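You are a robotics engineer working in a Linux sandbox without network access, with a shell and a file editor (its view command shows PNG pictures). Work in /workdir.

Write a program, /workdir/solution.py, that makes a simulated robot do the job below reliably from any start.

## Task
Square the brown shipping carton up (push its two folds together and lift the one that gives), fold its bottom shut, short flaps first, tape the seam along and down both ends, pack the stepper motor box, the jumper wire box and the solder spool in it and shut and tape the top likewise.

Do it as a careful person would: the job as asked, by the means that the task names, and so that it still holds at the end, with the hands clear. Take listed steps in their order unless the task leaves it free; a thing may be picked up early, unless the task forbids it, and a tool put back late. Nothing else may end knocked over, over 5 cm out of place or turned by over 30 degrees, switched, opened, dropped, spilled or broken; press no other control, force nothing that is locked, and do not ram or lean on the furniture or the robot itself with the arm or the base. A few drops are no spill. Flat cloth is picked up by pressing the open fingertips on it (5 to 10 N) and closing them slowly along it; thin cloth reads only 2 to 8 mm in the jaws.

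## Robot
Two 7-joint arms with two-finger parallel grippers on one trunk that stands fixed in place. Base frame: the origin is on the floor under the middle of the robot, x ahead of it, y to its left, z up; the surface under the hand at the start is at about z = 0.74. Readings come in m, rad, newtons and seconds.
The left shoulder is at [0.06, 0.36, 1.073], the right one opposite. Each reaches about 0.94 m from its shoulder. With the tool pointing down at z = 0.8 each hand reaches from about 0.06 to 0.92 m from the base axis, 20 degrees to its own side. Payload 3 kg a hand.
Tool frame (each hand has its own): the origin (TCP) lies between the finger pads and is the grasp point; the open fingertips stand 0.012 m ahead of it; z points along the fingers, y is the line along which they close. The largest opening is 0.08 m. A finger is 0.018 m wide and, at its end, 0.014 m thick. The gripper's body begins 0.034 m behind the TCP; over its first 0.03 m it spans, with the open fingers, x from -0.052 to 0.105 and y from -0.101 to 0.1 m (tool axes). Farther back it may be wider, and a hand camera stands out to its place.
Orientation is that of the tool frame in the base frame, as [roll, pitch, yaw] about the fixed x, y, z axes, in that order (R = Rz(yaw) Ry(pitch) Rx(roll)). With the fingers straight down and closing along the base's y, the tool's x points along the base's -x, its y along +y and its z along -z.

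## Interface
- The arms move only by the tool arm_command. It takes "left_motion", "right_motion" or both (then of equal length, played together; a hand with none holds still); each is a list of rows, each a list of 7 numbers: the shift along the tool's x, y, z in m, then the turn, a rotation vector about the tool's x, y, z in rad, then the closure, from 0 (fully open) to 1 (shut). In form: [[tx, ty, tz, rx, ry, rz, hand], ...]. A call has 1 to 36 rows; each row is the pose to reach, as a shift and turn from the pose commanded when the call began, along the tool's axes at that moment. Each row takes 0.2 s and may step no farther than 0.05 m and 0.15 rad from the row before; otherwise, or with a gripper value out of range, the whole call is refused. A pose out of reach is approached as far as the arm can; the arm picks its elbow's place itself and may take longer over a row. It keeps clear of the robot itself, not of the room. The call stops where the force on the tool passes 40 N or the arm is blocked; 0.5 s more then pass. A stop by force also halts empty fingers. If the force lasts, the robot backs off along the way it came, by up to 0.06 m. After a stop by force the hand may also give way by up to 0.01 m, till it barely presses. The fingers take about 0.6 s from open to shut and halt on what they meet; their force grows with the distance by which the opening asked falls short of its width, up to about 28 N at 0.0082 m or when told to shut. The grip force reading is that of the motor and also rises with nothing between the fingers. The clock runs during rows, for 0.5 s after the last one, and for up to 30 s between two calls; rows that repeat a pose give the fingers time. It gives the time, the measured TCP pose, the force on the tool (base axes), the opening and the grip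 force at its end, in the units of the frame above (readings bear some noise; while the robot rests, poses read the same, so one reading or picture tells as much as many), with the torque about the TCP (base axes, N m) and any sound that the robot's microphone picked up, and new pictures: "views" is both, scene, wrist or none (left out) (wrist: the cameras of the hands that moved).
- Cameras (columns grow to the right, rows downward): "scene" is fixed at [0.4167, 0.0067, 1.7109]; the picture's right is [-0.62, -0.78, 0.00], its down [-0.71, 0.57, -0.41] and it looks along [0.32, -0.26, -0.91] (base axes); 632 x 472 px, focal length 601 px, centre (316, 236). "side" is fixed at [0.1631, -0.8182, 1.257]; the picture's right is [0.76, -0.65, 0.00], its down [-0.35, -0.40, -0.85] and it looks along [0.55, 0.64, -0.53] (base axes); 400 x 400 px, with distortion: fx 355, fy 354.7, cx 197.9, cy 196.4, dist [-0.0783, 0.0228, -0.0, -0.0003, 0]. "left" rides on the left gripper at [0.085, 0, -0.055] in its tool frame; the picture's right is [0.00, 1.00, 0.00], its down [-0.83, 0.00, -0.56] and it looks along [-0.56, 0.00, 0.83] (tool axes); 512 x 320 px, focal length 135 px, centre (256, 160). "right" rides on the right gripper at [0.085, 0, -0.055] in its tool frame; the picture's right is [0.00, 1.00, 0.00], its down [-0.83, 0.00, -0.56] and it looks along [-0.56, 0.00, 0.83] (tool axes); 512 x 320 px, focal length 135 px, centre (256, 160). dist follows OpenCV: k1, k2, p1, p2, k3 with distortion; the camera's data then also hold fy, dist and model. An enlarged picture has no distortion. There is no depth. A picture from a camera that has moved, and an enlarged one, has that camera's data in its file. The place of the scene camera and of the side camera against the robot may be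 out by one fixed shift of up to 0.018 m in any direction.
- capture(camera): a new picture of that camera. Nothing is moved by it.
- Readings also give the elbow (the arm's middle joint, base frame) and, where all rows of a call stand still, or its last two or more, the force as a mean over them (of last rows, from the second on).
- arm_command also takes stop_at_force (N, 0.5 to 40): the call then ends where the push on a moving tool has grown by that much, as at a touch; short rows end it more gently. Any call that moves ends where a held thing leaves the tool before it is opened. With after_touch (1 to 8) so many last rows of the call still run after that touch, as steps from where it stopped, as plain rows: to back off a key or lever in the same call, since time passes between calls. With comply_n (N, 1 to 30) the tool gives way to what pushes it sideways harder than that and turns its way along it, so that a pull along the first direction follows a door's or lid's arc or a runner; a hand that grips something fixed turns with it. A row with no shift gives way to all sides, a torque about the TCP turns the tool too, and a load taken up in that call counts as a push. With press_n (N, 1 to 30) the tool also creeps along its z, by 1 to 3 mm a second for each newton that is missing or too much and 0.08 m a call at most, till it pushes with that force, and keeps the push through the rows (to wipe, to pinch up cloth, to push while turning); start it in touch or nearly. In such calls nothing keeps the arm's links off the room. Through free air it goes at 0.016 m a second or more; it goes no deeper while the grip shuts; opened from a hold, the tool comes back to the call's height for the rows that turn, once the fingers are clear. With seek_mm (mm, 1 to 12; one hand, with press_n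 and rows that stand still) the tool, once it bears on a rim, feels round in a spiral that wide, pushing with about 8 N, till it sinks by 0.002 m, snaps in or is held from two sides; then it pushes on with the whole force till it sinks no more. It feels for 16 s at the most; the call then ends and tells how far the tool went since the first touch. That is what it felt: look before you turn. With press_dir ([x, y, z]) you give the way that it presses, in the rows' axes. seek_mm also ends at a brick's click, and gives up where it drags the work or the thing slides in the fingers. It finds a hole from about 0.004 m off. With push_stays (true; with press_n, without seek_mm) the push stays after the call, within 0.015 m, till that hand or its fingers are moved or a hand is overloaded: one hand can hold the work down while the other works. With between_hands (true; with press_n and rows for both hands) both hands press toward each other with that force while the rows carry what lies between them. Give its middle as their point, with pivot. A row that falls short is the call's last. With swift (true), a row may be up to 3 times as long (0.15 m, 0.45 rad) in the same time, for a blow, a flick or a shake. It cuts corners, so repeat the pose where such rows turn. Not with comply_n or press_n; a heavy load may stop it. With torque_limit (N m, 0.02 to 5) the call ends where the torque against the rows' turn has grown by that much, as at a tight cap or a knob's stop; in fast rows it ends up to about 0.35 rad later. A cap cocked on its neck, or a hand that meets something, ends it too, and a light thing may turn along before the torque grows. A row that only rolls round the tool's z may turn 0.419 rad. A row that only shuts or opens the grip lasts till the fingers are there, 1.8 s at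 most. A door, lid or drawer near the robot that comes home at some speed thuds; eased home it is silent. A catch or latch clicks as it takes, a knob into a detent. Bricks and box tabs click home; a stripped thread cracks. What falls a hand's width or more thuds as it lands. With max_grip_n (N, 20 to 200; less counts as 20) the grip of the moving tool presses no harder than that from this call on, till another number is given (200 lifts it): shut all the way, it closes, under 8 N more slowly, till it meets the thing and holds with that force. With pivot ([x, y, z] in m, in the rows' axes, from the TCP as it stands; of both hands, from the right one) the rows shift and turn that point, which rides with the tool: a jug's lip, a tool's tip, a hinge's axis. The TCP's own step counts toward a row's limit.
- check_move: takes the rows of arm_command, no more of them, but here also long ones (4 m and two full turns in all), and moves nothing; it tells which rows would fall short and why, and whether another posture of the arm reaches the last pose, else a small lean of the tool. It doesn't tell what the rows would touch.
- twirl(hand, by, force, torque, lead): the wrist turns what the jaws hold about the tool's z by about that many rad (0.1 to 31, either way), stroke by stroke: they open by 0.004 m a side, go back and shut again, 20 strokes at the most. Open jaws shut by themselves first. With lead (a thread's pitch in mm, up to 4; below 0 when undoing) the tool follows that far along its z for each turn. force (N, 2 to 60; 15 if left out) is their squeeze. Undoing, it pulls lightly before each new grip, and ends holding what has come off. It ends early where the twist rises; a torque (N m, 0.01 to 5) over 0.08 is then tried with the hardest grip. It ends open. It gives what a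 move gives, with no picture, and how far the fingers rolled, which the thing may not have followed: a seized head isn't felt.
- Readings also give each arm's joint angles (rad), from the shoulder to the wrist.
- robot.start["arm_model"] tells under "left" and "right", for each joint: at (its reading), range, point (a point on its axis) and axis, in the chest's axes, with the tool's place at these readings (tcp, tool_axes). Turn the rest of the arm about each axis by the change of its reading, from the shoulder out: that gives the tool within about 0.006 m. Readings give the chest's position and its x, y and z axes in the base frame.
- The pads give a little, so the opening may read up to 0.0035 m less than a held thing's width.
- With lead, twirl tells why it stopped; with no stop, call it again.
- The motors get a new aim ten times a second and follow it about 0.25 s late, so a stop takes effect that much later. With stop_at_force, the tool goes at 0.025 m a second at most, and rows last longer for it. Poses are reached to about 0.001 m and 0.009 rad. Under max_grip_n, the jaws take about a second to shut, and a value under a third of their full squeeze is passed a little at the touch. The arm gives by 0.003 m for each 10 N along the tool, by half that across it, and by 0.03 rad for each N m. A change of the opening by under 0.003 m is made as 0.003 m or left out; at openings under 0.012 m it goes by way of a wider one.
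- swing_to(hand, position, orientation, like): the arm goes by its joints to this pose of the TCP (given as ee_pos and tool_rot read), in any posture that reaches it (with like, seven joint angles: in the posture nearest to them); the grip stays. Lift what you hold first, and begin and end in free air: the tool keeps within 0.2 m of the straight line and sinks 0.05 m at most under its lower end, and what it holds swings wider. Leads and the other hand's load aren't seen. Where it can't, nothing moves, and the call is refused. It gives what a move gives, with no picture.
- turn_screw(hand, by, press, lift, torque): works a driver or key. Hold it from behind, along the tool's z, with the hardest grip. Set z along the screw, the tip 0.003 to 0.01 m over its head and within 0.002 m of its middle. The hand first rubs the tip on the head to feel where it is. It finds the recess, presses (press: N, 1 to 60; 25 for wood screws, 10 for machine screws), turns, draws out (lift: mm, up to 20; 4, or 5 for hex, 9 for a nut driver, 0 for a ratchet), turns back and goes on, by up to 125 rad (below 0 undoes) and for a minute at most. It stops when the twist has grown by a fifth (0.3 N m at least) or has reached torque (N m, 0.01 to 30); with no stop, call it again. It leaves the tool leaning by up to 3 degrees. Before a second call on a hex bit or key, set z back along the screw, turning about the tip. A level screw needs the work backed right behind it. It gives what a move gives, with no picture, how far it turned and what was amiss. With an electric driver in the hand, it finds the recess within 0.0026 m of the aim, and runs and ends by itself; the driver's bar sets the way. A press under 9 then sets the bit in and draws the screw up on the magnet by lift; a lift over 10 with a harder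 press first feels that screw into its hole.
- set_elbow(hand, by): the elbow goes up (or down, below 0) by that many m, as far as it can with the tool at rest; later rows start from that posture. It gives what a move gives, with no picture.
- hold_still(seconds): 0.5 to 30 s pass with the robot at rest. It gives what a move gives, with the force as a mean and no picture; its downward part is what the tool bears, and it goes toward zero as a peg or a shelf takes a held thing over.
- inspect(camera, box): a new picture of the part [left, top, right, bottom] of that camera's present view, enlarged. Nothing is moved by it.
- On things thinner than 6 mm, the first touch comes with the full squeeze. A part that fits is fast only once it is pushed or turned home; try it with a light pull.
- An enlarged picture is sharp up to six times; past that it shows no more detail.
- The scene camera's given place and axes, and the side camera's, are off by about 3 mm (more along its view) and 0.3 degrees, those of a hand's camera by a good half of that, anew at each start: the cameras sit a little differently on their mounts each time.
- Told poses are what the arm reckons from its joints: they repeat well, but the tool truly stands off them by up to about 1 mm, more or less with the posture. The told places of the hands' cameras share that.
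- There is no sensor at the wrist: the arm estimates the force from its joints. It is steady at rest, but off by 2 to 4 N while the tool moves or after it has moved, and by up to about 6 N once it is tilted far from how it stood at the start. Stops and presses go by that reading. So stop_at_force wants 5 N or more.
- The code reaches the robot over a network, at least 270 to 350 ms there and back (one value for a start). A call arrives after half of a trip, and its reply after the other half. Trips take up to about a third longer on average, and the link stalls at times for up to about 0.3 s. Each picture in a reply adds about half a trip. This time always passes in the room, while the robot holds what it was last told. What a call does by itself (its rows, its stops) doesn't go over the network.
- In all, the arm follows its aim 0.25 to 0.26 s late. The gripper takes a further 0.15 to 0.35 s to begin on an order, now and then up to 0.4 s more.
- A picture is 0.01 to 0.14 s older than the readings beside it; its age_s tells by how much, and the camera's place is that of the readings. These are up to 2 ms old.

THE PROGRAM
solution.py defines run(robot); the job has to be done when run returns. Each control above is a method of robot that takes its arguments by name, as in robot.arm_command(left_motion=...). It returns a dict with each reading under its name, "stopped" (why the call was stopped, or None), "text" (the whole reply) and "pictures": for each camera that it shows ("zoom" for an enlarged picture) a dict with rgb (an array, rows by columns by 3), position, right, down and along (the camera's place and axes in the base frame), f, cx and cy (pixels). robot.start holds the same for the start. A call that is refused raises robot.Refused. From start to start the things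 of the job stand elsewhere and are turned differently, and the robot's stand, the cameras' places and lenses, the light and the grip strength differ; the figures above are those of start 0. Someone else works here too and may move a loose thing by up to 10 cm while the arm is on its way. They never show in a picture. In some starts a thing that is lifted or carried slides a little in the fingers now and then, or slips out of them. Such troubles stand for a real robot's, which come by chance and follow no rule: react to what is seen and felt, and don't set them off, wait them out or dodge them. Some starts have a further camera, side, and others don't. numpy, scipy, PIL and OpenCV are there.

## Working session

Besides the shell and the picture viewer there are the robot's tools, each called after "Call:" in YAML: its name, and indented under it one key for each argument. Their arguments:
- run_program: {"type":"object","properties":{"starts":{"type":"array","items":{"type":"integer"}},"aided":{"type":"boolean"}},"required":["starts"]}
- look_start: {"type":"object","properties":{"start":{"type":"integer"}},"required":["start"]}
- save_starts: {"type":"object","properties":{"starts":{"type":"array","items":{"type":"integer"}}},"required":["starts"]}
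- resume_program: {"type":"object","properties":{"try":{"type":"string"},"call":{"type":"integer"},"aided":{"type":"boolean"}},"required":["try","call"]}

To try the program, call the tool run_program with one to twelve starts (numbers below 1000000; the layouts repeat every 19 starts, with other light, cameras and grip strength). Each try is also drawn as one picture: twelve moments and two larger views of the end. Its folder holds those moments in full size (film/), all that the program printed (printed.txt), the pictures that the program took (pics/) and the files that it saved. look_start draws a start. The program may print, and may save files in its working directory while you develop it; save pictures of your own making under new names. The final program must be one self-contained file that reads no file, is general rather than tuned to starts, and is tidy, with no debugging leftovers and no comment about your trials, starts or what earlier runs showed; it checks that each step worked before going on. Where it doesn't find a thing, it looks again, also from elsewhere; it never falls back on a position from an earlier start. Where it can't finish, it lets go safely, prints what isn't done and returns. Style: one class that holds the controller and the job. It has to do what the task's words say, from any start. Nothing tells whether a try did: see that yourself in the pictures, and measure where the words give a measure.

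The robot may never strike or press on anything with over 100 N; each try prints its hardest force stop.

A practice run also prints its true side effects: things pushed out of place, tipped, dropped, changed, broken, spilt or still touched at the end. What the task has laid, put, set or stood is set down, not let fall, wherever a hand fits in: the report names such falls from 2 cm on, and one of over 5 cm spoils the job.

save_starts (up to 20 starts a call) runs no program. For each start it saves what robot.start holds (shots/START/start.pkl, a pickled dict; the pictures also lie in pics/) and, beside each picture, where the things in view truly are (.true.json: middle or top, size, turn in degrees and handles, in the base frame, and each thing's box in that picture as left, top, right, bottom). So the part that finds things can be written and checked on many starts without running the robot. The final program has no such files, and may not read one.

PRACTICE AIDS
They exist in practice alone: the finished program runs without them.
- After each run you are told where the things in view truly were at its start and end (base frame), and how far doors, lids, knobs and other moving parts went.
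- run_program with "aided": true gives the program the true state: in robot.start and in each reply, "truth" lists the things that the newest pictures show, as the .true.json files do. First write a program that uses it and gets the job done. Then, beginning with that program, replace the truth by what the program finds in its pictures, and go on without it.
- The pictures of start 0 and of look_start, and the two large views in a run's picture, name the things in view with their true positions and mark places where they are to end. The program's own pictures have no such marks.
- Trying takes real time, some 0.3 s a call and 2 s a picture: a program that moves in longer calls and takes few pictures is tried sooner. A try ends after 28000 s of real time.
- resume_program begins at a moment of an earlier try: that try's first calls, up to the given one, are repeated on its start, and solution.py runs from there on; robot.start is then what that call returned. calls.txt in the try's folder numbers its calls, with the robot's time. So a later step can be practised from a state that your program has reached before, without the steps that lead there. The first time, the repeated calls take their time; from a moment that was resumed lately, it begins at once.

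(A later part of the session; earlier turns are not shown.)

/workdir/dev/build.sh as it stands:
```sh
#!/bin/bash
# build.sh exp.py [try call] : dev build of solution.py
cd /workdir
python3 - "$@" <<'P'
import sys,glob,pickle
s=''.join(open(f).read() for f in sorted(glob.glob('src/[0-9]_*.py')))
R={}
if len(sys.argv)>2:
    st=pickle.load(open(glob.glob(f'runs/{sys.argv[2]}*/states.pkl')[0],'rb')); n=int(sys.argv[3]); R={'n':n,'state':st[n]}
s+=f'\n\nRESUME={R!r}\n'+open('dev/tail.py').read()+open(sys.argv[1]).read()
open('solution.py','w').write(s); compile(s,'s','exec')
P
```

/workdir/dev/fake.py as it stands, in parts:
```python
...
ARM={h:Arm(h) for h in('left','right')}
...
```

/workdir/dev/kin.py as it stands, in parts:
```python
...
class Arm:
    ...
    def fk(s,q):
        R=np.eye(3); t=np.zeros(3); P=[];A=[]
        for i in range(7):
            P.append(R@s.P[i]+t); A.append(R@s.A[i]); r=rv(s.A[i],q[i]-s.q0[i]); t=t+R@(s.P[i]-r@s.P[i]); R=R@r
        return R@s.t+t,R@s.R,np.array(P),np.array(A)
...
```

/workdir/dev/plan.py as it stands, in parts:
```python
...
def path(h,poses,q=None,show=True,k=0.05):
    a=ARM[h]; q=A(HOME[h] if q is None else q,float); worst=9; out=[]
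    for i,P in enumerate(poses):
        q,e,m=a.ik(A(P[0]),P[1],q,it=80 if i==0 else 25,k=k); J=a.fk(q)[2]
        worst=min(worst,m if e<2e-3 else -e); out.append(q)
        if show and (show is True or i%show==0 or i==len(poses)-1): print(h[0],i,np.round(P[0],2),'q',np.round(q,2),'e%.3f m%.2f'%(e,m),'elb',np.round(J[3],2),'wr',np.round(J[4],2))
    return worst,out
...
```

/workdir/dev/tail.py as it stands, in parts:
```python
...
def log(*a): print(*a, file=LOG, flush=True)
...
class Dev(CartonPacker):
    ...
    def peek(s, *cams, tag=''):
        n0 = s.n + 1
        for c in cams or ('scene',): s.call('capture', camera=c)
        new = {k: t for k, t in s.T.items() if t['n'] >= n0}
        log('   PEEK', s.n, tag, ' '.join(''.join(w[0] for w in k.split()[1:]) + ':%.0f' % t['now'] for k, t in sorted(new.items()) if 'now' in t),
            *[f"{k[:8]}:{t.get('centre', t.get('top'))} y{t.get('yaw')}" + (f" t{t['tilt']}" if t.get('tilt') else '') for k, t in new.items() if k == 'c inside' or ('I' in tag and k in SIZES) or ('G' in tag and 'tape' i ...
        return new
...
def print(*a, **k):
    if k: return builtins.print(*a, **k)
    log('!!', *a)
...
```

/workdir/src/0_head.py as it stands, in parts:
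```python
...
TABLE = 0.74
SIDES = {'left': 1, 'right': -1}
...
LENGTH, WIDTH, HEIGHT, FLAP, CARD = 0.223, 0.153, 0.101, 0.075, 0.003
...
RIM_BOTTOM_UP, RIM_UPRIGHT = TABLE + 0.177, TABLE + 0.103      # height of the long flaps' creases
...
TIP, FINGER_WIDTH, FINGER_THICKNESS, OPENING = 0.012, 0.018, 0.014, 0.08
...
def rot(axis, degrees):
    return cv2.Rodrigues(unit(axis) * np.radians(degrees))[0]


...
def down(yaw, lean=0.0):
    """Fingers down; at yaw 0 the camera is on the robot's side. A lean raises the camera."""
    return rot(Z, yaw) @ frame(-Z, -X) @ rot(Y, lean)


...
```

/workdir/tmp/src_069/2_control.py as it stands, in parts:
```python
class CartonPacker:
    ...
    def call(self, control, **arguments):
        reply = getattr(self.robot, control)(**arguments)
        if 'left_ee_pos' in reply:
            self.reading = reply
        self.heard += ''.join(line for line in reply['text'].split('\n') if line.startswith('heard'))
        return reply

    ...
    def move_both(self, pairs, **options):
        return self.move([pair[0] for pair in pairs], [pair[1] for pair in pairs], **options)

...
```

```bash
cd /workdir; python3 dev/brief.py 070 | cut -c1-220
```

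```text
##### 070_start1
[0]@6 t4
   m11 alig s q97 (0.449,-0.117,-20) d8 flat car err(6,4,0.4)
   m63 meas l q92 (0.774,0.199,-360) d1 jumper w err(-5,0,0.7)
   m65 meas l q0 (0.798,-0.027,-27) d80 stepper  err(32,163,-76.3)
   m94 meas l q91 (0.774,0.199,-360) d0 jumper w err(-5,0,0.6) [1]@146 t256 [2]@165 t287 [3]@183 t318
!! (stopped in row 2 (right hand): the arm was blocked (hand on something outside); the commanded pose is now 
  #195 t344 fold_short_f |l e[0,0,0] F[-1,-6,-1] gap0.0 |r e[0,0,0] F[2,2,-1] gap0.0 the left forearm leant on something, up to 14 N stopped in row 2 (right hand): the arm was blocked (hand on something
  #196 t346 back_off |l e[0,0,0] F[1,-11,4] |r e[0,0,0] F[1,9,-2] the left forearm leant on something, up to 304 N hardest press of base, trunk or arm so far: 213 N stopped in row 1 (right hand): the ar
 None, 0)
RuntimeError: (stopped in row 3 (left hand): the force on the tool passed its limit at 57 N (the readings are 
  #197 t348 go_home |l e[0,0,0] F[3,-4,-1] |r e[0,0,0] F[-1,-1,1] the left forearm leant on something, up to 42 N hardest press of base, trunk or arm so far: 213 N stopped in row 3 (left hand):  at 57 N
##### 070_start12
[0]@6 t5
!! (a pose is out of reach).
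  #55 t89 take_item |l e[0,0,0] F[2,-2,1] left hand out of reach, approached as far as the arm can: row 19 (row 19: the arm would meet the other arm; short by 0.0
!! (a pose is out of reach).
  #65 t106 take_item |l e[0,0,0] F[2,-1,0] left hand out of reach, approached as far as the arm can: row 19 (row 19: the arm would meet the other arm; short by 0.0
!! (a pose is out of reach).
  #75 t122 take_item |l e[0,0,0] F[2,-2,-1] left hand out of reach, approached as far as the arm can: row 19 (row 19: the arm would meet the other arm; short by 0.0
!! (a pose is out of reach).
  #85 t140 take_item |l e[0,0,0] F[1,-2,-1] left hand out of reach, approached as far as the arm can: row 19 (row 19: the arm would meet the other arm; short by 0.0
!! (a pose is out of reach).
  #95 t156 take_item |l e[0,0,0] F[1,-2,0] left hand out of reach, approached as far as the arm can: row 19 (row 19: the arm would meet the other arm; short by 0.0
!! (a pose is out of reach).
  #105 t172 take_item |l e[0,0,0] F[2,-3,0] left hand out of reach, approached as far as the arm can: row 19 (row 19: the arm would meet the other arm; short by 0.0
!! (a pose is out of reach).
  #115 t189 take_item |l e[0,0,0] F[2,-3,-1] left hand out of reach, approached as far as the arm can: row 19 (row 19: the arm would meet the other arm; short by 0.0
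!! (a pose is out of reach).
  #125 t205 take_item |l e[0,0,0] F[0,-1,0] left hand out of reach, approached as far as the arm can: row 19 (row 19: the arm would meet the other arm; short by 0.0
!! (a pose is out of reach).
RuntimeError: it failed again and again
  #135 t223 take_item |l e[0,0,0] F[3,-2,0] left hand out of reach, approached as far as the arm can: row 19 (row 19: the arm would meet the other arm; short by 0.0
##### 070_start13
[0]@6 t5
   m11 alig s q97 (0.458,-0.124,32) d11 flat car err(-11,-5,-0.6) [1]@110 t196 [2]@129 t226 [3]@147 t259 [4]@165 t294 [5]@182 t320
  #209 t382 roll |r e[-2,0,0] F[-12,-6,-4] gap22.1 LIM q[-0.05,-0.27,0.14,2.92,1.51,1.49,-0.64] heard: rip
  #210 t383 roll |r e[-2,-1,-1] F[-11,-5,-4] gap22.1 LIM q[-0.05,-0.23,0.14,2.92,1.51,1.49,-0.67] heard: rip [6]@224 t409 [7]@253 t460 [8]@269 t485
   m274 meas sl q90 (0.785,0.201,-180) d3 jumper w err(5,1,0.0)
   m290 lies l q87 (0.578,-0.033,112) d2 jumper w err(-1,1,-179.3) [9]@290 t522 [10]@311 t556 [11]@330 t590 [12]@350 t627 [13]@367 t652
== DONE 407
##### 070_start14
[0]@6 t5
   s8 scene q82 (0.620,-0.346,132) flat car err(96,1,-89.1)
   m11 alig s q77 (0.535,-0.341,42) d15 flat car err(11,6,0.8)
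   m34 alig s q76 (0.535,-0.341,42) d14 flat car err(11,6,0.9)
!! (a pose is out of reach).
  #38 t56 take_item |l e[0,0,0] F[1,0,0] left hand out of reach, approached as far as the arm can: row 15 (row 15: the arm would meet the other arm; short by 0.0
   m44 alig s q76 (0.535,-0.341,42) d13 flat car err(11,6,0.8)
!! (a pose is out of reach).
  #48 t71 take_item |l e[0,0,0] F[-1,0,-3] left hand out of reach, approached as far as the arm can: row 15 (row 15: the arm would meet the other arm; short by 0.0
   m54 alig s q76 (0.535,-0.341,42) d13 flat car err(11,6,0.9)
!! (a pose is out of reach).
  #58 t86 take_item |l e[0,0,0] F[1,2,-2] left hand out of reach, approached as far as the arm can: row 15 (row 15: the arm would meet the other arm; short by 0.0
   m64 alig s q76 (0.535,-0.341,42) d13 flat car err(11,6,0.8)
!! (a pose is out of reach).
  #68 t101 take_item |l e[0,0,0] F[0,0,-2] left hand out of reach, approached as far as the arm can: row 15 (row 15: the arm would meet the other arm; short by 0.0
   m74 alig s q76 (0.535,-0.341,42) d14 flat car err(11,6,0.8)
!! (a pose is out of reach).
  #78 t116 take_item |l e[0,0,0] F[0,0,-3] left hand out of reach, approached as far as the arm can: row 15 (row 15: the arm would meet the other arm; short by 0.0
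   m84 alig s q76 (0.535,-0.341,42) d14 flat car err(11,6,0.8)
!! (a pose is out of reach).
  #88 t131 take_item |l e[0,0,0] F[-1,-1,-3] left hand out of reach, approached as far as the arm can: row 15 (row 15: the arm would meet the other arm; short by 0.0
   m94 alig s q76 (0.535,-0.341,42) d13 flat car err(11,6,0.9)
!! (a pose is out of reach).
  #98 t146 take_item |l e[0,0,0] F[1,0,-2] left hand out of reach, approached as far as the arm can: row 15 (row 15: the arm would meet the other arm; short by 0.0
   m104 alig s q76 (0.534,-0.341,42) d13 flat car err(11,6,0.7)
!! (a pose is out of reach).
  #108 t162 take_item |l e[0,0,0] F[-1,1,-3] left hand out of reach, approached as far as the arm can: row 15 (row 15: the arm would meet the other arm; short by 0.0
   m114 alig s q76 (0.534,-0.341,42) d14 flat car err(10,6,0.7)
!! (a pose is out of reach).
RuntimeError: it failed again and again
  #118 t179 take_item |l e[0,0,0] F[0,0,-1] left hand out of reach, approached as far as the arm can: row 15 (row 15: the arm would meet the other arm; short by 0.0
##### 070_start15
[0]@6 t4
   m11 alig s q97 (0.561,-0.285,106) d9 flat car err(-0,-10,0.5)
   m56 take l q84 (0.634,0.164,191) d2 stepper  err(-1,6,0.1)
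   m71 meas l q72 (0.770,0.052,-119) d2 stepper  err(-5,5,0.8)
   m85 meas l q72 (0.770,0.052,-119) d0 stepper  err(-5,5,0.9)
   m101 meas l q74 (0.770,0.052,-119) d0 stepper  err(-5,5,0.8) [1]@119 t185 [2]@138 t214 [3]@156 t247 [4]@174 t281 [5]@191 t309
   m195 meas sr q58 (0.699,-0.545,339,270,-25,0) d36 tape gun
  #221 t370 roll |r e[-2,-1,-2] F[-4,-3,-5] gap22.1 LIM q[0.04,-0.27,0.08,2.92,1.53,1.47,-0.63] heard: rip
  #222 t371 roll |r e[-2,-1,-1] F[-5,-2,-4] gap22.1 LIM q[0.04,-0.23,0.08,2.92,1.53,1.47,-0.66] heard: rip [6]@236 t396 [7]@265 t444 [8]@281 t470
   m302 lies l q87 (0.579,-0.026,110) d3 jumper w err(0,2,179.0) [9]@302 t507 [10]@341 t569 [11]@376 t626 [12]@396 t664 [13]@413 t692
== DONE 453
##### 070_start16
[0]@6 t6 [1]@130 t242 [2]@149 t271 [3]@167 t303 [4]@185 t338 [5]@202 t363
  #228 t422 roll |r e[0,0,2] F[1,0,6] gap22.0 LIM q[0.01,-0.44,0.1,2.89,1.5,1.48,-0.36] heard: rip, rip, rip, rip
  #229 t425 roll |r e[-2,-1,-1] F[-4,-2,-1] gap22.0 LIM q[0.01,-0.29,0.08,2.94,1.53,1.47,-0.64] heard: rip
  #230 t427 roll |r e[-2,-1,-1] F[-5,-3,-2] gap22.3 LIM q[0.01,-0.25,0.08,2.93,1.53,1.47,-0.67] heard: rip
!! (stopped in row 12 (right hand): the held thing left the tool; the commanded pose is now the measured one).
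  #232 t433 run_tape |r e[0,0,0] F[1,1,2] gap0.0 heard: thud stopped in row 12 (right hand): the held thing left the tool
   m238 meas sr q0 (1.023,-0.681,-10,0,0,0) d203 tape gun err(277,-334,174.2) tilt90 dz2
   s240 scene q84 (0.763,-0.326,182,270,-25,0) tape gun err(-9,-6,5.6) tilt90 dz2
   m242 meas sr q60 (0.763,-0.325,181,270,-25,0) d1 tape gun err(-9,-5,4.9) tilt90 dz2
   s243 right q73 (0.865,-0.329,-2,270,-25,0) tape gun err(93,-9,-178.0) tilt90 dz2
   m245 meas sr q43 (0.862,-0.325,-2,270,-25,0) d5 tape gun err(90,-5,-178.2) tilt90 dz2
   s247 scene q84 (0.764,-0.326,182,270,-25,0) tape gun err(-9,-6,5.5) tilt90 dz2
   m249 meas sr q78 (0.765,-0.325,181,270,-25,0) d1 tape gun err(-8,-5,5.4) tilt90 dz2
   m251 conf r q39 (0.756,-0.317,181,270,-25,0) d12 tape gun err(-16,3,5.4) tilt90 dz2
!! the thing has been moved.
   m256 meas sr q74 (0.746,-0.325,177,270,0,0) d18 tape gun err(-2,-6,1.4) tilt90 dz2
   m258 conf r q62 (0.758,-0.318,177,270,0,0) d13 tape gun err(10,0,1.4) tilt90 dz2
   m267 meas sr q75 (0.576,-0.469,181,0,0,0) d33 tape gun err(-6,-3,-1.3)
   m269 conf r q62 (0.580,-0.464,181,0,0,0) d6 tape gun err(-2,1,-1.3)
   m276 meas sr q75 (0.597,-0.524,181,0,0,0) d5 tape gun err(-5,-4,-1.5)
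  #285 t531 go_home |r e[0,0,0] F[-1,-1,0] LIM q[-0.88,-0.37,0.67,2.49,0.27,0.96,-3.63]
  #311 t592 roll |r e[-1,0,0] F[-5,-1,-2] gap22.0 LIM q[-0.05,-0.26,0.14,2.92,1.52,1.49,-0.65] heard: rip
  #312 t593 roll |r e[-2,-1,-1] F[-4,-1,-1] gap22.0 LIM q[-0.05,-0.22,0.14,2.92,1.52,1.49,-0.69] heard: rip [6]@326 t620 [7]@355 t669 [8]@371 t697
   m392 lies l q82 (0.575,-0.034,-68) d3 jumper w err(-2,0,-179.2) [9]@392 t733 [10]@413 t766 [11]@432 t798 [12]@452 t834 [13]@469 t860
== DONE 509
##### 070_start17
[0]@6 t4
   m11 alig s q98 (0.541,-0.230,-9) d9 flat car err(7,0,0.5) [1]@121 t192 [2]@140 t220 [3]@158 t250 [4]@176 t284 [5]@193 t309
   s195 scene q63 (0.655,-0.502,144,270,23,0) tape gun
   m197 meas sr q58 (0.652,-0.510,148,270,23,0) d8 tape gun
  #222 t369 roll |r e[-1,0,1] F[-4,0,4] gap22.1 LIM q[-0.08,-0.49,0.2,2.92,1.55,1.51,-0.35] heard: rip, rip, rip, rip
  #223 t372 roll |r e[-2,-1,-1] F[-10,-2,-2] gap22.5 LIM q[-0.09,-0.33,0.19,2.97,1.57,1.49,-0.62] heard: rip
  #224 t374 roll |r e[-2,0,-1] F[-9,-1,0] gap22.5 LIM q[-0.09,-0.28,0.2,2.96,1.58,1.48,-0.66] heard: rip [6]@238 t399 [7]@267 t446 [8]@283 t471
!! the jumper wire box has been moved.
   m302 meas sl q0 (0.761,0.224,-360) d33 jumper w err(-11,82,-5.0) [9]@336 t546 [10]@357 t576 [11]@376 t608 [12]@396 t644 [13]@413 t669
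  #437 t724 roll |r e[-1,0,1] F[-3,2,2] gap22.1 LIM q[-0.15,-0.21,0.32,2.89,1.6,1.46,-0.6] heard: rip, rip, rip, rip
  #438 t728 roll |r e[-2,0,0] F[-9,-2,-1] gap23.0 LIM q[-0.16,0.0,0.3,2.89,1.61,1.43,-0.88] heard: rip, rip
== DONE 453
##### 070_start18
[0]@6 t5 [1]@119 t197 [2]@138 t226 [3]@156 t258 [4]@174 t294 [5]@191 t322
   s193 scene q0 
  #218 t381 roll |r e[0,0,1] F[2,-6,3] gap22.1 LIM q[-0.02,-0.46,0.16,2.9,1.54,1.48,-0.35] heard: rip, rip, rip, rip
  #219 t385 roll |r e[-2,0,-1] F[-5,-8,-1] gap22.5 LIM q[-0.02,-0.32,0.14,2.96,1.57,1.47,-0.63] heard: rip, rip
  #220 t386 roll |r e[-2,-1,-1] F[-5,-8,-2] gap22.5 LIM q[-0.02,-0.27,0.14,2.95,1.57,1.47,-0.67] [6]@234 t414 [7]@263 t464 [8]@279 t491
   m300 lies l q77 (0.574,-0.019,109) d12 jumper w err(-5,13,179.1) [9]@300 t528 [10]@321 t561 [11]@340 t596
   m345 meas slr q85 (0.580,-0.037,20,-1,-1,-54) d0 standing err(-0,1,0.1) T btf:-56 bw:92 ftf:-56 [12]@360 t635 [13]@377 t663
== DONE 417
##### 070_start4
[0]@6 t5
   m11 alig s q98 (0.468,-0.316,38) d11 flat car err(-10,-3,-0.0) [1]@119 t186 [2]@138 t215 [3]@156 t245 [4]@174 t280 [5]@191 t305
   s193 scene q0 
  #219 t364 roll |r e[-3,0,-1] F[-7,-1,-6] gap22.0 LIM q[-0.07,-0.26,0.16,2.91,1.51,1.5,-0.64] heard: rip
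  #220 t365 roll |r e[-3,0,-1] F[-7,-2,-5] gap22.0 LIM q[-0.07,-0.22,0.16,2.91,1.52,1.49,-0.68] heard: rip [6]@234 t394 [7]@263 t439 [8]@279 t463
!! the jumper wire box has been moved. [9]@328 t536 [10]@349 t567
   m358 take l q76 (0.738,0.073,-136) d5 stepper  err(1,6,-0.6) [11]@368 t600 [12]@388 t639 [13]@405 t664
== DONE 445
```

```bash
cd /workdir; sed -n '/== 3/,$p' runs/070_start1/log.txt | cut -c1-420 | head -40; echo; grep -a "^#55 \|^#54 " runs/070_start12/log.txt | cut -c1-500; grep -a "^#38 " runs/070_start14/log.txt | cut -c1-500; tail -25 runs/070_start1/calls.txt | cut -c1-200; ls runs/070_start1 runs/070_start1/film
```

```text
== 3 fold the bottom's short flaps @183 t318
   m186 meas slr q95 (0.581,-0.039,21,1,-0,-1) d0 standing err(2,1,-0.6) T bw:90
#187 t327 fold_short_f |l e[0,0,0] F[0,-2,-2] |r e[0,0,0] F[0,-1,-1]
   m190 conf slr q90 (0.581,-0.040,21,1,-0,-1) d1 standing err(1,-1,-0.6) T bw:90
#191 t331 fold_short_f |l e[0,0,1] F[2,-2,-2] gap0.0 |r e[0,1,0] F[0,0,0] gap0.0
#192 t334 fold_short_f |l e[-2,-2,4] F[-1,-5,6] gap0.0 |r e[2,2,5] F[1,3,8] gap0.0
#193 t337 fold_short_f |l e[0,-2,5] F[0,-6,6] gap0.0 |r e[2,3,4] F[1,3,8] gap0.0
!! Starting over, since a move was cut short (stopped in row 2 (right hand): the arm was blocked (hand on something outside); the commanded pose is now the measured one).
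#195 t344 fold_short_f |l e[0,0,0] F[-1,-6,-1] gap0.0 |r e[0,0,0] F[2,2,-1] gap0.0 the left forearm leant on something, up to 14 N stopped in row 2 (right hand): the arm was blocked (hand on something outside); the commanded pose is now the measured o
#196 t346 back_off |l e[0,0,0] F[1,-11,4] |r e[0,0,0] F[1,9,-2] the left forearm leant on something, up to 304 N hardest press of base, trunk or arm so far: 213 N stopped in row 1 (right hand): the arm was blocked (hand on something outside); the commanded pose is now the measured o
 None, 0)
    ~~~~~~~~~^^^^^^^^^^^^^^^^^^^^^^^^^^^^^^^^^^^^^^^^^^^^^^^^^^^^^^^^^^^^^^^^^^^^^^^^^^^^^^^^^^^^^^^^^^^^^^^^^^^^^^^^^
                 for hand in hands})
                 ^^^^^^^^^^^^^^^^^^^
  File "solution.py", line 426, in move
    raise RuntimeError(f'a move was cut short ({trouble})')
RuntimeError: a move was cut short (stopped in row 3 (left hand): the force on the tool passed its limit at 57 N (the readings are from after the stop); the commanded pose is now the measured one)

#197 t348 go_home |l e[0,0,0] F[3,-4,-1] |r e[0,0,0] F[-1,-1,1] the left forearm leant on something, up to 42 N hardest press of base, trunk or arm so far: 213 N stopped in row 3 (left hand): the force on the tool passed its limit at 57 N (the readings are from after the stop); the
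   PEEK 200 IG bbf:-25 btf:1 bw:81 fbf:-7 ftf:-1 lbf:165 ltf:1 lw:99 rbf:165 rtf:-0 rw:99 stepper :[0.756, 0.093, 0.764] y138.0 c inside:[0.586, -0.009, 0.925] y-144.0 jumper w:[0.779, 0.199, 0.755] y89.0 solder s:[0.682, 0.2, 0.755] y-60.0

#55 t89 take_item |l e[0,0,0] F[2,-2,1] left hand out of reach, approached as far as the arm can: row 19 (row 19: the arm would meet the other arm; short by 0.0
#38 t56 take_item |l e[0,0,0] F[1,0,0] left hand out of reach, approached as far as the arm can: row 15 (row 15: the arm would meet the other arm; short by 0.0
176 307.9 s arm_command
177 310.5 s arm_command
178 312.7 s arm_command
179 314.9 s swing_to
180 318.1 s swing_to
181 318.4 s inspect
182 319.0 s inspect
183 319.5 s inspect
184 320.4 s inspect
185 321.0 s inspect
186 321.5 s inspect
187 327.2 s arm_command
188 327.6 s inspect
189 328.1 s inspect
190 328.6 s inspect
191 330.6 s arm_command
192 333.7 s arm_command
193 336.6 s arm_command
194 342.4 s hold_still
195 343.6 s arm_command
196 346.4 s arm_command
197 348.2 s arm_command
198 348.5 s capture
199 349.1 s capture
200 349.6 s capture
runs/070_start1:
calls.txt
film
film.png
log.txt
m010.jpg
m011.jpg
m014.jpg
m017.jpg
m020.jpg
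m022.jpg
m033.jpg
m034.jpg
m035.jpg
m036.jpg
m037.jpg
m039.jpg
m050.jpg
m051.jpg
m052.jpg
m053.jpg
m054.jpg
m056.jpg
m061.jpg
m062.jpg
m063.jpg
m064.jpg
m065.jpg
m068.jpg
m070.jpg
m075.jpg
m076.jpg
m077.jpg
m078.jpg
m079.jpg
m081.jpg
m092.jpg
m093.jpg
m094.jpg
m095.jpg
m096.jpg
m100.jpg
m108.jpg
m109.jpg
m110.jpg
m111.jpg
m112.jpg
m116.jpg
m124.jpg
m125.jpg
m126.jpg
m127.jpg
m128.jpg
m132.jpg
m146.jpg
m149.jpg
m153.jpg
m165.jpg
m168.jpg
m172.jpg
m183.jpg
m186.jpg
m190.jpg
pics
printed.txt
solution.py
states.pkl

runs/070_start1/film:
00_0s.png
01_13s.png
02_38s.png
03_65s.png
04_88s.png
05_108s.png
06_134s.png
07_158s.png
08_204s.png
09_254s.png
10_300s.png
11_350s.png
```

```bash
cd /workdir; cat dev/fake.py; cat tmp/f5.py; cat tmp/mont.py
```

```text
"""kinematic stand-in for offline reach / clearance checks"""
import sys; sys.path.insert(0,'/workdir/dev')
import numpy as np, glob, warnings; warnings.simplefilter('ignore')
from scipy.spatial.transform import Rotation as Rot
from kin import Arm
ARM={h:Arm(h) for h in('left','right')}
np.set_printoptions(precision=2,suppress=True,linewidth=200)
SG=np.sign(ARM['right'].fk([0,0,0,2,0,1,0])[3][5][1])
def spheres(h,q):
    t,R,P,A=ARM[h].fk(q); S=[]
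    for a in np.linspace(0,1,5): S.append((P[3]*(1-a)+P[5]*a,0.062))
    g=-1 if h=='left' else 1; S.append((P[5]+A[5]*0.075*g,0.055)); S.append((P[5]+A[5]*0.075*g+(P[3]-P[5])*.25,0.05))
    for z in(-.25,-.21,-.16,-.12): S.append((t+R@[0,0,z],0.048))
    for y in(-.075,-.04,0,.04,.075): S.append((t+R@[0,y,-.062],0.028))
    S.append((t+R@[.085,0,-.055],0.022)); S.append((t+R@[-.04,0,-.06],0.015))
    return np.array([s[0] for s in S]),np.array([s[1] for s in S])
class Fake:
    class Refused(Exception): pass
    def __init__(s,ns):
        s.q={};s.aim={}
        for h in ARM:
            s.aim[h]=(ns['HOME'][h],ns['down'](0)); s.q[h]=ARM[h].ik(*s.aim[h],ns['POSTURE'][h])[0]
        s.start=s.reply(); s.reset(); s.time=0
    def reset(s): s.m={h:[9,None,None] for h in ARM}; s.d=9; s.leaf=9; s.low={h:(9,None) for h in ARM}; s.t0=getattr(s,'time',0)
    def report(s,tag):
        print(f"{tag:10s} t{s.time-s.t0:3.0f} gap{s.d:.3f} leaf{s.leaf:.3f}",*[f"| {h[0]} m{s.m[h][0]:.2f} j{s.m[h][1]} low{s.low[h][0]:.3f}"+(f" q{s.m[h][2]}" if s.m[h][0]<0.3 else '') for h in ARM if s.m[h][0]<9]); s.reset()
    def reply(s):
        o={'text':'','stopped':None}
        for h in ARM: o.update({h+'_ee_pos':s.aim[h][0],h+'_tool_rot':Rot.from_matrix(s.aim[h][1]).as_euler('xyz'),h+'_finger_gap':.05,h+'_force':[0,0,0],h+'_joint angles':s.q[h]})
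        return o
    def goto(s,h,p,R,q=None):
        a=ARM[h]; q,e,m=a.ik(p,R,s.q[h] if q is None else q,it=10 if q is None else 60,k=0.05); s.q[h]=q
        m=m if e<2e-3 else -e
        if m<s.m[h][0]: s.m[h]=[m,1+int(np.argmin(np.minimum(q-a.lim[:,0],a.lim[:,1]-q))),q]
        C,r=spheres(h,q); z=(C[:11,2]-r[:11]); s.low[h]=min(s.low[h],(z.min(),0)); s.leaf=min(s.leaf,((0.80+0.5*(np.minimum(C[:,2],1.005)-0.74)-C[:,0])*0.89-r+np.maximum(0,C[:,2]-1.03)).min())
    def arm_command(s,left_motion=None,right_motion=None,**k):
        M={h:m for h,m in(('left',left_motion),('right',right_motion)) if m}
        n=len(next(iter(M.values()))); s.time+=n*.2+.85
        for i in range(n):
            for h,m in M.items():
                p,R=s.aim[h]; P=(p+R@m[i][:3],R@Rot.from_rotvec(m[i][3:6]).as_matrix()); s.goto(h,*P)
                if i==n-1: s.aim[h]=P
            (a,ra),(b,rb)=spheres('left',s.q['left']),spheres('right',s.q['right'])
            s.d=min(s.d,(np.linalg.norm(a[:,None]-b,axis=2)-ra[:,None]-rb).min())
        return s.reply()
    def swing_to(s,hand,position,orientation,like=None):
        s.aim[hand]=(np.array(position),Rot.from_euler('xyz',orientation).as_matrix()); s.goto(hand,*s.aim[hand],like); s.time+=1.5; return s.reply()
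    def hold_still(s,seconds): s.time+=seconds; return s.reply()
def load():
    ns={}; exec(''.join(open(f).read() for f in sorted(glob.glob('/workdir/src/[0-9]_*.py'))),ns); return ns
import sys; sys.path.insert(0,'/workdir/dev')
from fake import *
ns=load(); globals().update({k:v for k,v in ns.items() if k[0]!='_'})
class B(CartonPacker):
    def confirm(s,*a): return 0*Z
    def force(s,h): return Y*(9 if h=='left' else 0)*s.__dict__.setdefault('k',iter(np.tile([0,0,1,1],99))).__next__() if getattr(s,'ro',0) else 0*Z
    def roll(s,*a): s.ro=1; s.k=iter([0,0,1,1]); s.roll_over(*a); s.ro=0
r=Fake(ns); b=B(r); S=STATION
def done(t): r.report(t); b.go_home(); r.reset()
b.square_up(FLAT_PLACE,90); done('square')
c=FLAT_PLACE+np.array([0,.073,0])
b.roll(c+Z*.0785,0,.113,Z*.042,S+Z*.126,0,.165,0); done('flip1')
b.swivel(S,90,RIM_BOTTOM_UP); done('swivel')
for rim in (RIM_BOTTOM_UP,RIM_UPRIGHT):
    b.fold_short_flaps(S,22,rim); done('short')
    b.fold_long_flaps(S,22,rim,-6 if rim>.9 else -60); done('long')
b.roll(S+Z*.126,22,.078,Z*0,S+Z*.113,22,.182,15); r.report('2a')
b.roll(S+Z*.113,22,.078,Z*.01-X*.03,S+Z*.052,22,.14,15); done('2b')
b.spread_long_flaps(S,22,RIM_UPRIGHT); done('spread')
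import sys
from PIL import Image
# usage: mont.py out cols scale files...
out,cols,sc=sys.argv[1],int(sys.argv[2]),float(sys.argv[3])
ims=[Image.open(f).convert('RGB') for f in sys.argv[4:]]
ims=[i.resize((int(i.width*sc),int(i.height*sc)),Image.LANCZOS) for i in ims]
w=max(i.width for i in ims);h=max(i.height for i in ims)
W=Image.new('RGB',(w*cols,h*((len(ims)+cols-1)//cols)))
for k,i in enumerate(ims): W.paste(i,((k%cols)*w,(k//cols)*h))
W.save(out)
```

```bash
cd /workdir; ls runs/070_start1/pics | tail -12; python3 tmp/mont.py tmp/m.png 2 0.9 runs/070_start1/pics/*198_scene.png runs/070_start1/film/11_350s.png; python3 tmp/f5.py; cat dev/kin.py
```

```text
219_zoom.json
219_zoom.png
220_zoom.json
220_zoom.png
221_zoom.json
221_zoom.png
230_scene.json
230_scene.png
231_left.json
231_left.png
232_right.json
232_right.png
square     t 29 gap0.074 leaf0.157 | l m0.54 j4 low0.821 | r m0.49 j4 low0.827
flip1      t 15 gap0.308 leaf0.120 | l m0.51 j4 low0.812 | r m0.50 j4 low0.812
swivel     t 15 gap0.012 leaf0.132 | l m0.62 j4 low1.045 | r m0.51 j4 low1.045
short      t 20 gap0.000 leaf0.098 | l m0.59 j4 low0.958 | r m0.47 j4 low0.958
long       t 13 gap0.031 leaf0.163 | l m0.56 j4 low0.951 | r m0.57 j4 low0.951
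short      t 20 gap0.001 leaf0.072 | l m0.58 j4 low0.884 | r m0.42 j4 low0.884
long       t 12 gap0.031 leaf0.097 | l m0.52 j4 low0.859 | r m0.56 j4 low0.859
2a         t 15 gap0.194 leaf0.097 | l m0.27 j5 low0.818 q[ 0.31  0.51  0.09  2.4   2.59  1.35 -1.49] | r m0.53 j4 low0.818
2b         t 15 gap0.194 leaf0.075 | l m0.33 j4 low0.799 | r m0.80 j2 low0.799
spread     t 11 gap0.033 leaf0.123 | l m0.54 j4 low0.900 | r m0.51 j4 low0.900
import numpy as np, pickle
from scipy.spatial.transform import Rotation as Rot
M=pickle.load(open('/workdir/shots/0/start.pkl','rb'))['arm_model']
CH=np.array([0,0,1.073])
def rv(a,t):
    K=np.array([[0,-a[2],a[1]],[a[2],0,-a[0]],[-a[1],a[0],0]]); return np.eye(3)+np.sin(t)*K+(1-np.cos(t))*K@K
class Arm:
    def __init__(s,h):
        m=M[h]; s.q0=np.array(m['at']); s.lim=np.array(m['range']); s.P=np.array(m['point'])+CH; s.A=np.array(m['axis']); s.A/=np.linalg.norm(s.A,axis=1)[:,None]
        s.t=np.array(m['tcp'])+CH; s.R=Rot.from_matrix(np.array(m['tool_axes']).T).as_matrix()
    def fk(s,q):
        R=np.eye(3); t=np.zeros(3); P=[];A=[]
        for i in range(7):
            P.append(R@s.P[i]+t); A.append(R@s.A[i]); r=rv(s.A[i],q[i]-s.q0[i]); t=t+R@(s.P[i]-r@s.P[i]); R=R@r
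        return R@s.t+t,R@s.R,np.array(P),np.array(A)
    def ik(s,p,R,q,it=60,k=0.1):
        q=np.array(q,float); mid=s.lim.mean(1); half=(s.lim[:,1]-s.lim[:,0])/2
        for i in range(it):
            t,Rt,P,A=s.fk(q); e=np.r_[p-t,0.3*Rot.from_matrix(R@Rt.T).as_rotvec()]
            J=np.r_[np.cross(A,t-P).T,0.3*A.T]; Ji=J.T@np.linalg.inv(J@J.T+1e-4*np.eye(6))
            d=Ji@e
            if i<it-6: d+=(np.eye(7)-Ji@J)@(-k*((q-mid)/half)**5*3)
            q=np.clip(q+d*min(1,0.4/max(1e-9,abs(d).max())),s.lim[:,0],s.lim[:,1])
        return q,np.linalg.norm(e),min((q-s.lim[:,0]).min(),(s.lim[:,1]-q).min())
  File "/workdir/tmp/mont.py", line 5, in <module>
    ims=[Image.open(f).convert('RGB') for f in sys.argv[4:]]
         ~~~~~~~~~~^^^
    fp = builtins.open(filename, "rb")
FileNotFoundError: [Errno 2] No such file or directory: 'runs/070_start1/pics/*198_scene.png'
```

View /workdir/tmp/m.png

```text
The path /workdir/tmp/m.png does not exist. Please provide a valid path.
```

```bash
cd /workdir; python3 tmp/mont.py tmp/m.png 3 0.63 runs/070_start1/pics/230_scene.png runs/070_start1/pics/231_left.png runs/070_start1/film/11_350s.png; grep -a "fold_short" runs/070_start{4,13,15,16,17,18}/log.txt | grep -av "F\[-\?[0-2],-\?[0-2],-\?[0-2]\].*F\[-\?[0-2],-\?[0-2],-\?[0-2]\]" | cut -c10-150
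```

```text
start4/log.txt:#165 t260 fold_short_f |l e[-2,-3,4] F[-2,-2,6] gap0.0 |r e[2,1,4] F[1,2,8] gap0.0
start4/log.txt:#166 t263 fold_short_f |l e[-1,-3,4] F[0,-3,8] gap0.0 |r e[2,2,4] F[2,4,8] gap0.0
start4/log.txt:#379 t619 fold_short_f |l e[-1,-2,3] F[-2,-1,6] gap0.0 |r e[1,1,3] F[1,3,4] gap0.0
start4/log.txt:#380 t622 fold_short_f |l e[-1,-2,3] F[-1,0,6] gap0.0 |r e[1,1,2] F[3,2,2] gap0.0
start13/log.txt:#156 t275 fold_short_f |l e[-1,-3,4] F[-3,-3,5] gap0.0 |r e[2,2,4] F[3,3,7] gap0.0
start13/log.txt:#157 t278 fold_short_f |l e[-1,-3,4] F[-1,-4,4] gap0.0 |r e[1,2,4] F[-1,3,8] gap0.0
start13/log.txt:#341 t608 fold_short_f |l e[-1,-2,3] F[-5,-1,5] gap0.0 |r e[2,0,3] F[1,3,6] gap0.0
start13/log.txt:#342 t611 fold_short_f |l e[-1,-2,3] F[-4,-1,5] gap0.0 |r e[3,1,3] F[1,0,8] gap0.0
start15/log.txt:#165 t262 fold_short_f |l e[-1,-2,3] F[-2,-2,6] gap0.0 |r e[2,1,3] F[3,2,4] gap0.0
start15/log.txt:#166 t265 fold_short_f |l e[-1,-3,6] F[-2,-4,8] gap0.0 |r e[1,2,4] F[0,4,8] gap0.0
start15/log.txt:#387 t645 fold_short_f |l e[-1,-2,3] F[-2,0,5] gap0.0 |r e[0,1,3] F[3,1,6] gap0.0
start15/log.txt:#388 t648 fold_short_f |l e[-1,-2,3] F[-3,-2,6] gap0.0 |r e[1,1,3] F[2,-2,5] gap0.0
start16/log.txt:#176 t318 fold_short_f |l e[-2,-2,4] F[-5,-3,6] |r e[1,1,4] F[0,0,5]
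start16/log.txt:#177 t321 fold_short_f |l e[-1,-2,4] F[0,-2,5] |r e[2,2,5] F[0,4,9]
start16/log.txt:#179 t330 fold_short_f |l e[0,0,0] F[-1,1,-3] |r e[0,0,1] F[-1,-1,1]
start16/log.txt:#443 t816 fold_short_f |l e[-1,-2,3] F[0,-2,4] |r e[1,1,3] F[3,-1,7] gap0.0
start16/log.txt:#444 t818 fold_short_f |l e[-1,-1,4] F[-2,-2,3] |r e[2,0,3] F[3,1,7] gap0.0
start17/log.txt:#167 t265 fold_short_f |l e[-1,-5,10] F[-4,-5,16] |r e[2,3,9] F[1,5,18]
start17/log.txt:#168 t268 fold_short_f |l e[-1,-2,5] F[0,-3,6] |r e[1,2,4] F[0,4,11]
start17/log.txt:#387 t625 fold_short_f |l e[-1,-1,2] F[-4,0,4] |r e[1,1,3] F[-2,1,8] gap0.0
start17/log.txt:#388 t628 fold_short_f |l e[-1,-1,2] F[-3,1,5] |r e[2,0,2] F[3,1,4] gap0.0
start17/log.txt:#390 t636 fold_short_f |l e[0,0,0] F[2,3,-1] |r e[0,0,-1] F[-1,0,1] gap0.0
start18/log.txt:#165 t274 fold_short_f |l e[-2,-2,3] F[-1,-1,6] gap0.0 |r e[1,1,4] F[1,0,7] gap0.0
start18/log.txt:#166 t277 fold_short_f |l e[-1,-2,5] F[1,-3,8] gap0.0 |r e[2,2,5] F[1,2,9] gap0.0
start18/log.txt:#168 t286 fold_short_f |l e[0,0,-1] F[0,3,1] gap0.0 |r e[0,0,0] F[1,-1,0] gap0.0
start18/log.txt:#351 t616 fold_short_f |l e[-1,-1,3] F[-1,1,6] |r e[1,1,3] F[2,0,5] gap0.0
start18/log.txt:#352 t619 fold_short_f |l e[-1,-1,3] F[-4,2,4] |r e[1,1,3] F[4,-1,3] gap0.0
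start18/log.txt:#354 t627 fold_short_f |l e[0,0,-1] F[0,4,0] |r e[0,0,0] F[1,-2,-1] gap0.0
```

View /workdir/tmp/m.png

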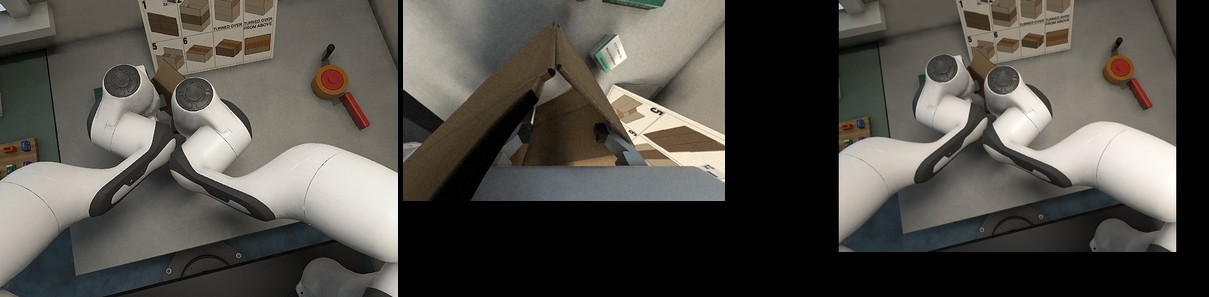

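```bash
cd /workdir; python3 - <<'P'
import sys; sys.path.insert(0,'dev')
from fake import *
np.set_printoptions(precision=3)
for h in ARM:
    t,R,P,A=ARM[h].fk([0,0,0,2,0,2,0]); print(h,t); print(np.c_[P,A]); 
P
cat > dev/x.py <<'P'
def main(b):
    def q(tag): log(tag, *[f"{h[0]} q{np.round(b.reading[h+'_joint angles'],2).tolist()} el{np.round(b.reading[h+'_elbow'],3).tolist()}" for h in SIDES])
    centre,yaw=b.carton; rim=RIM_BOTTOM_UP; self=b
    def hands(inward, height, lean=6, apart=9):
            poses = []
            for side in SIDES.values():
                tool = rot(Z, yaw) @ rot(Y, side * lean) @ rot(X, -side * apart) @ down(-38 - side * 90)
                tips = np.array([side * (LENGTH / 2 - inward), -side * 0.012, rim - TABLE - CARD + height])
                poses.append((centre + rot(Z, yaw) @ tips - tool @ Z * TIP, tool, 1))
            return poses
    q('start')
    for by in (-.05,-.05,-.05):
        o=b.call('set_elbow',hand='left',by=by); q('elbow'); log([l for l in o['text'].split('\n') if not l.startswith(('left_','right_','chest'))])
    b.peek('scene')
    self.move_both([hands(-0.04, 0.05)], speed=0.12); q('a')
    self.move_both([hands(-0.02, 0.05), hands(0.01, 0.045), hands(0.036, 0.035), hands(0.039, 0)], speed=0.06); q('b')
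    self.move_both([hands(0.039, -0.022, 6, 10), hands(0.034, -0.032, 2, 12), hands(0.029, -0.036, -3, 13)], speed=0.03, turn=0.15); q('c')
    b.peek('scene')
    self.call('hold_still', seconds=5)
    self.move_both([hands(0.039, -0.02), hands(0.036, 0.02), hands(0.02, 0.12)], speed=0.15); q('d')
    b.peek('scene')
P
dev/build.sh dev/x.py 070_start1 190
```

```text
left [0.427 0.36  1.102]
[[ 0.06   0.36   1.073  0.     0.    -1.   ]
 [ 0.06   0.36   1.073 -0.     1.     0.   ]
 [ 0.06   0.36   1.389 -0.    -0.    -1.   ]
 [ 0.142  0.36   1.389 -0.     1.    -0.   ]
 [ 0.526  0.36   1.304 -0.909 -0.     0.416]
 [ 0.526  0.36   1.304 -0.     1.    -0.   ]
 [ 0.502  0.36   1.168  0.757  0.     0.654]]
right [ 0.427 -0.36   1.102]
[[ 0.06  -0.36   1.073  0.     0.     1.   ]
 [ 0.06  -0.36   1.073 -0.     1.     0.   ]
 [ 0.06  -0.36   1.389 -0.    -0.     1.   ]
 [ 0.143 -0.36   1.389  0.     1.     0.   ]
 [ 0.526 -0.36   1.304  0.909  0.    -0.416]
 [ 0.526 -0.36   1.304 -0.     1.    -0.   ]
 [ 0.503 -0.36   1.168 -0.757 -0.    -0.654]]
```

Call:
resume_program:
  try: "070_start1"
  call: 190
  aided: true

```text
start 1: the program ran to its end; ended at 339 s after 8 calls; force stops 0; side effects: none; picture: runs/071_start1/film.png
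truly, at the start (base frame, m): stepper motor box middle [0.751, -0.094, 0.764], turned 139.0 degrees; brown shipping carton inside top [0.529, -0.103, 0.818], turned 160.0 degrees; jumper wire box middle [0.696, 0.024, 0.755], turned 73.0 degrees; solder spool middle [0.505, 0.133, 0.755], turned -120.0 degrees; brown shipping carton left top flap middle [0.518, -0.237, 0.748], turned to 0.0 degrees (shut 90.0, open 0.0); brown shipping carton front top flap middle [0.484, -0.229, 0.742], turned to 0.0 degrees (shut 90.0, open 0.0); brown shipping carton left wall middle [0.547, -0.157, 0.748], turned to 2.0 degrees (shut 90.0, open 0.0); brown shipping carton back top flap middle [0.343, -0.178, 0.751], turned to 0.0 degrees (shut 90.0, open 0.0); brown shipping carton back bottom flap middle [0.402, -0.011, 0.751], turned to 0.0 degrees (shut 90.0, open 0.0); brown shipping carton front bottom flap middle [0.543, -0.061, 0.742], turned to 0.0 degrees (shut 90.0, open 0.0); brown shipping carton right top flap middle [0.311, -0.163, 0.744], turned to -0.0 degrees (shut 90.0, open 0.0); brown shipping carton left bottom flap middle [0.575, -0.077, 0.748], turned to 0.0 degrees (shut 90.0, open 0.0); brown shipping carton back wall middle [0.372, -0.095, 0.751], turned to 178.0 degrees (shut 90.0, open 0.0); red tape gun middle [0.636, -0.584, 0.769], turned 12.0 degrees; purple resistor block middle [0.612, 0.468, 0.765], turned -90.0 degrees; brown shipping carton right bottom flap middle [0.368, -0.003, 0.744], turned to -0.0 degrees (shut 90.0, open 0.0)
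truly, at the end (base frame, m): brown shipping carton middle [0.551, 0.032, 0.866], turned -158.0 degrees; stepper motor box middle [0.739, 0.069, 0.764], turned 135.0 degrees; brown shipping carton inside top [0.58, -0.039, 0.911], turned -158.0 degrees; jumper wire box middle [0.779, 0.199, 0.755], turned 89.0 degrees; solder spool middle [0.682, 0.2, 0.755], turned -60.0 degrees; brown shipping carton left bottom flap middle [0.683, 0.002, 0.951], turned to 0.3 degrees (shut 90.0, open 0.0); brown shipping carton back bottom flap middle [0.608, -0.111, 0.955], turned to 0.5 degrees (shut 90.0, open 0.0); brown shipping carton right bottom flap middle [0.476, -0.081, 0.951], turned to 0.4 degrees (shut 90.0, open 0.0); brown shipping carton left wall middle [0.684, 0.002, 0.866], turned to 89.8 degrees (shut 90.0, open 0.0); brown shipping carton front bottom flap middle [0.551, 0.032, 0.955], turned to 0.1 degrees (shut 90.0, open 0.0); brown shipping carton right wall middle [0.476, -0.081, 0.866], turned to 89.8 degrees (shut 90.0, open 0.0); brown shipping carton back wall middle [0.608, -0.111, 0.866], turned to 90.2 degrees (shut 90.0, open 0.0); brown shipping carton left top flap middle [0.684, 0.002, 0.782], turned to 0.0 degrees (shut 90.0, open 0.0); brown shipping carton right top flap middle [0.476, -0.081, 0.782], turned to -0.1 degrees (shut 90.0, open 0.0); brown shipping carton back top flap middle [0.608, -0.111, 0.778], turned to 0.5 degrees (shut 90.0, open 0.0); brown shipping carton front top flap middle [0.551, 0.032, 0.778], turned to 0.2 degrees (shut 90.0, open 0.0)
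truly, parts that move: brown shipping carton left top flap turns from 90 (shut) to 0 (open) degrees: 0 at the start, 0 to 0 on the way, 0 at the end; brown shipping carton front top flap turns from 90 (shut) to 0 (open) degrees: 0 at the start, 0 to 0.2 on the way, 0.2 at the end; brown shipping carton left wall turns from 90 (shut) to 0 (open) degrees: 2 at the start, 2 to 131.6 on the way, 89.8 at the end; brown shipping carton back top flap turns from 90 (shut) to 0 (open) degrees: 0 at the start, 0 to 0.6 on the way, 0.5 at the end; brown shipping carton back bottom flap turns from 90 (shut) to 0 (open) degrees: 0 at the start, 0 to 0.5 on the way, 0.5 at the end; brown shipping carton front bottom flap turns from 90 (shut) to 0 (open) degrees: 0 at the start, 0 to 0.1 on the way, 0.1 at the end; brown shipping carton right top flap turns from 90 (shut) to 0 (open) degrees: -0 at the start, -0.1 to -0 on the way, -0.1 at the end; brown shipping carton left bottom flap turns from 90 (shut) to 0 (open) degrees: 0 at the start, 0 to 0.4 on the way, 0.3 at the end
```

```bash
cd /workdir; cat runs/071_start1/log.txt | cut -c1-260
```

```text
start l q[0.2, 0.72, 0.39, 1.1, -0.07, 1.31, -1.34] el[0.313, 0.276, 1.262] r q[0.49, -0.31, 0.1, 2.46, 0.22, 0.87, -0.83] el[0.04, -0.361, 1.399]
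elbow l q[-0.16, 0.99, 1.16, 1.06, -0.72, 1.44, -1.09] el[0.351, 0.33, 1.218] r q[0.49, -0.31, 0.1, 2.46, 0.22, 0.87, -0.83] el[0.04, -0.361, 1.399]
['time_s: 330.9']
elbow l q[-0.2, 1.27, 1.61, 1.03, -1.18, 1.64, -0.98] el[0.371, 0.34, 1.169] r q[0.49, -0.31, 0.1, 2.46, 0.22, 0.87, -0.83] el[0.04, -0.361, 1.399]
['time_s: 332.5']
elbow l q[-0.14, 1.53, 2.03, 1.02, -1.63, 1.86, -0.95] el[0.381, 0.329, 1.122] r q[0.49, -0.31, 0.1, 2.46, 0.22, 0.87, -0.83] el[0.04, -0.361, 1.399]
['time_s: 334.1']
   PEEK 194  bbf:0 btf:0 bw:90 fbf:0 ftf:0 lbf:0 ltf:0 lw:90 rbf:0 rtf:-0 rw:90 c inside:[0.58, -0.039, 0.911] y-158.0

    self.move_both([hands(-0.04, 0.05)], speed=0.12); q('a')
    ~~~~~~~~~~~~~~^^^^^^^^^^^^^^^^^^^^^^^^^^^^^^^^^^
  File "solution.py", line 430, in move_both
    return self.move([pair[0] for pair in pairs], [pair[1] for pair in pairs], **options)
           ~~~~~~~~~^^^^^^^^^^^^^^^^^^^^^^^^^^^^^^^^^^^^^^^^^^^^^^^^^^^^^^^^^^^^^^^^^^^^^
  File "solution.py", line 426, in move
    raise RuntimeError(f'a move was cut short ({trouble})')
RuntimeError: a move was cut short (a pose is out of reach)

#195 t337 main |l e[0,0,0] F[2,-2,-1] gap0.0 |r e[0,0,0] F[1,-1,-1] gap0.0 left hand out of reach, approached as far as the arm can: row 6 (row 6: the arm is stretched; short by 0.008 m and 0.07 
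   PEEK 198 IG bbf:0 btf:0 bw:90 fbf:0 ftf:0 lbf:0 ltf:0 lw:90 rbf:0 rtf:-0 rw:90 stepper :[0.739, 0.069, 0.764] y135.0 c inside:[0.58, -0.039, 0.911] y-158.0 jumper w:[0.779, 0.199, 0.755] y89.0 solder s:[0.682, 0.2, 0.755] y-60.0
```

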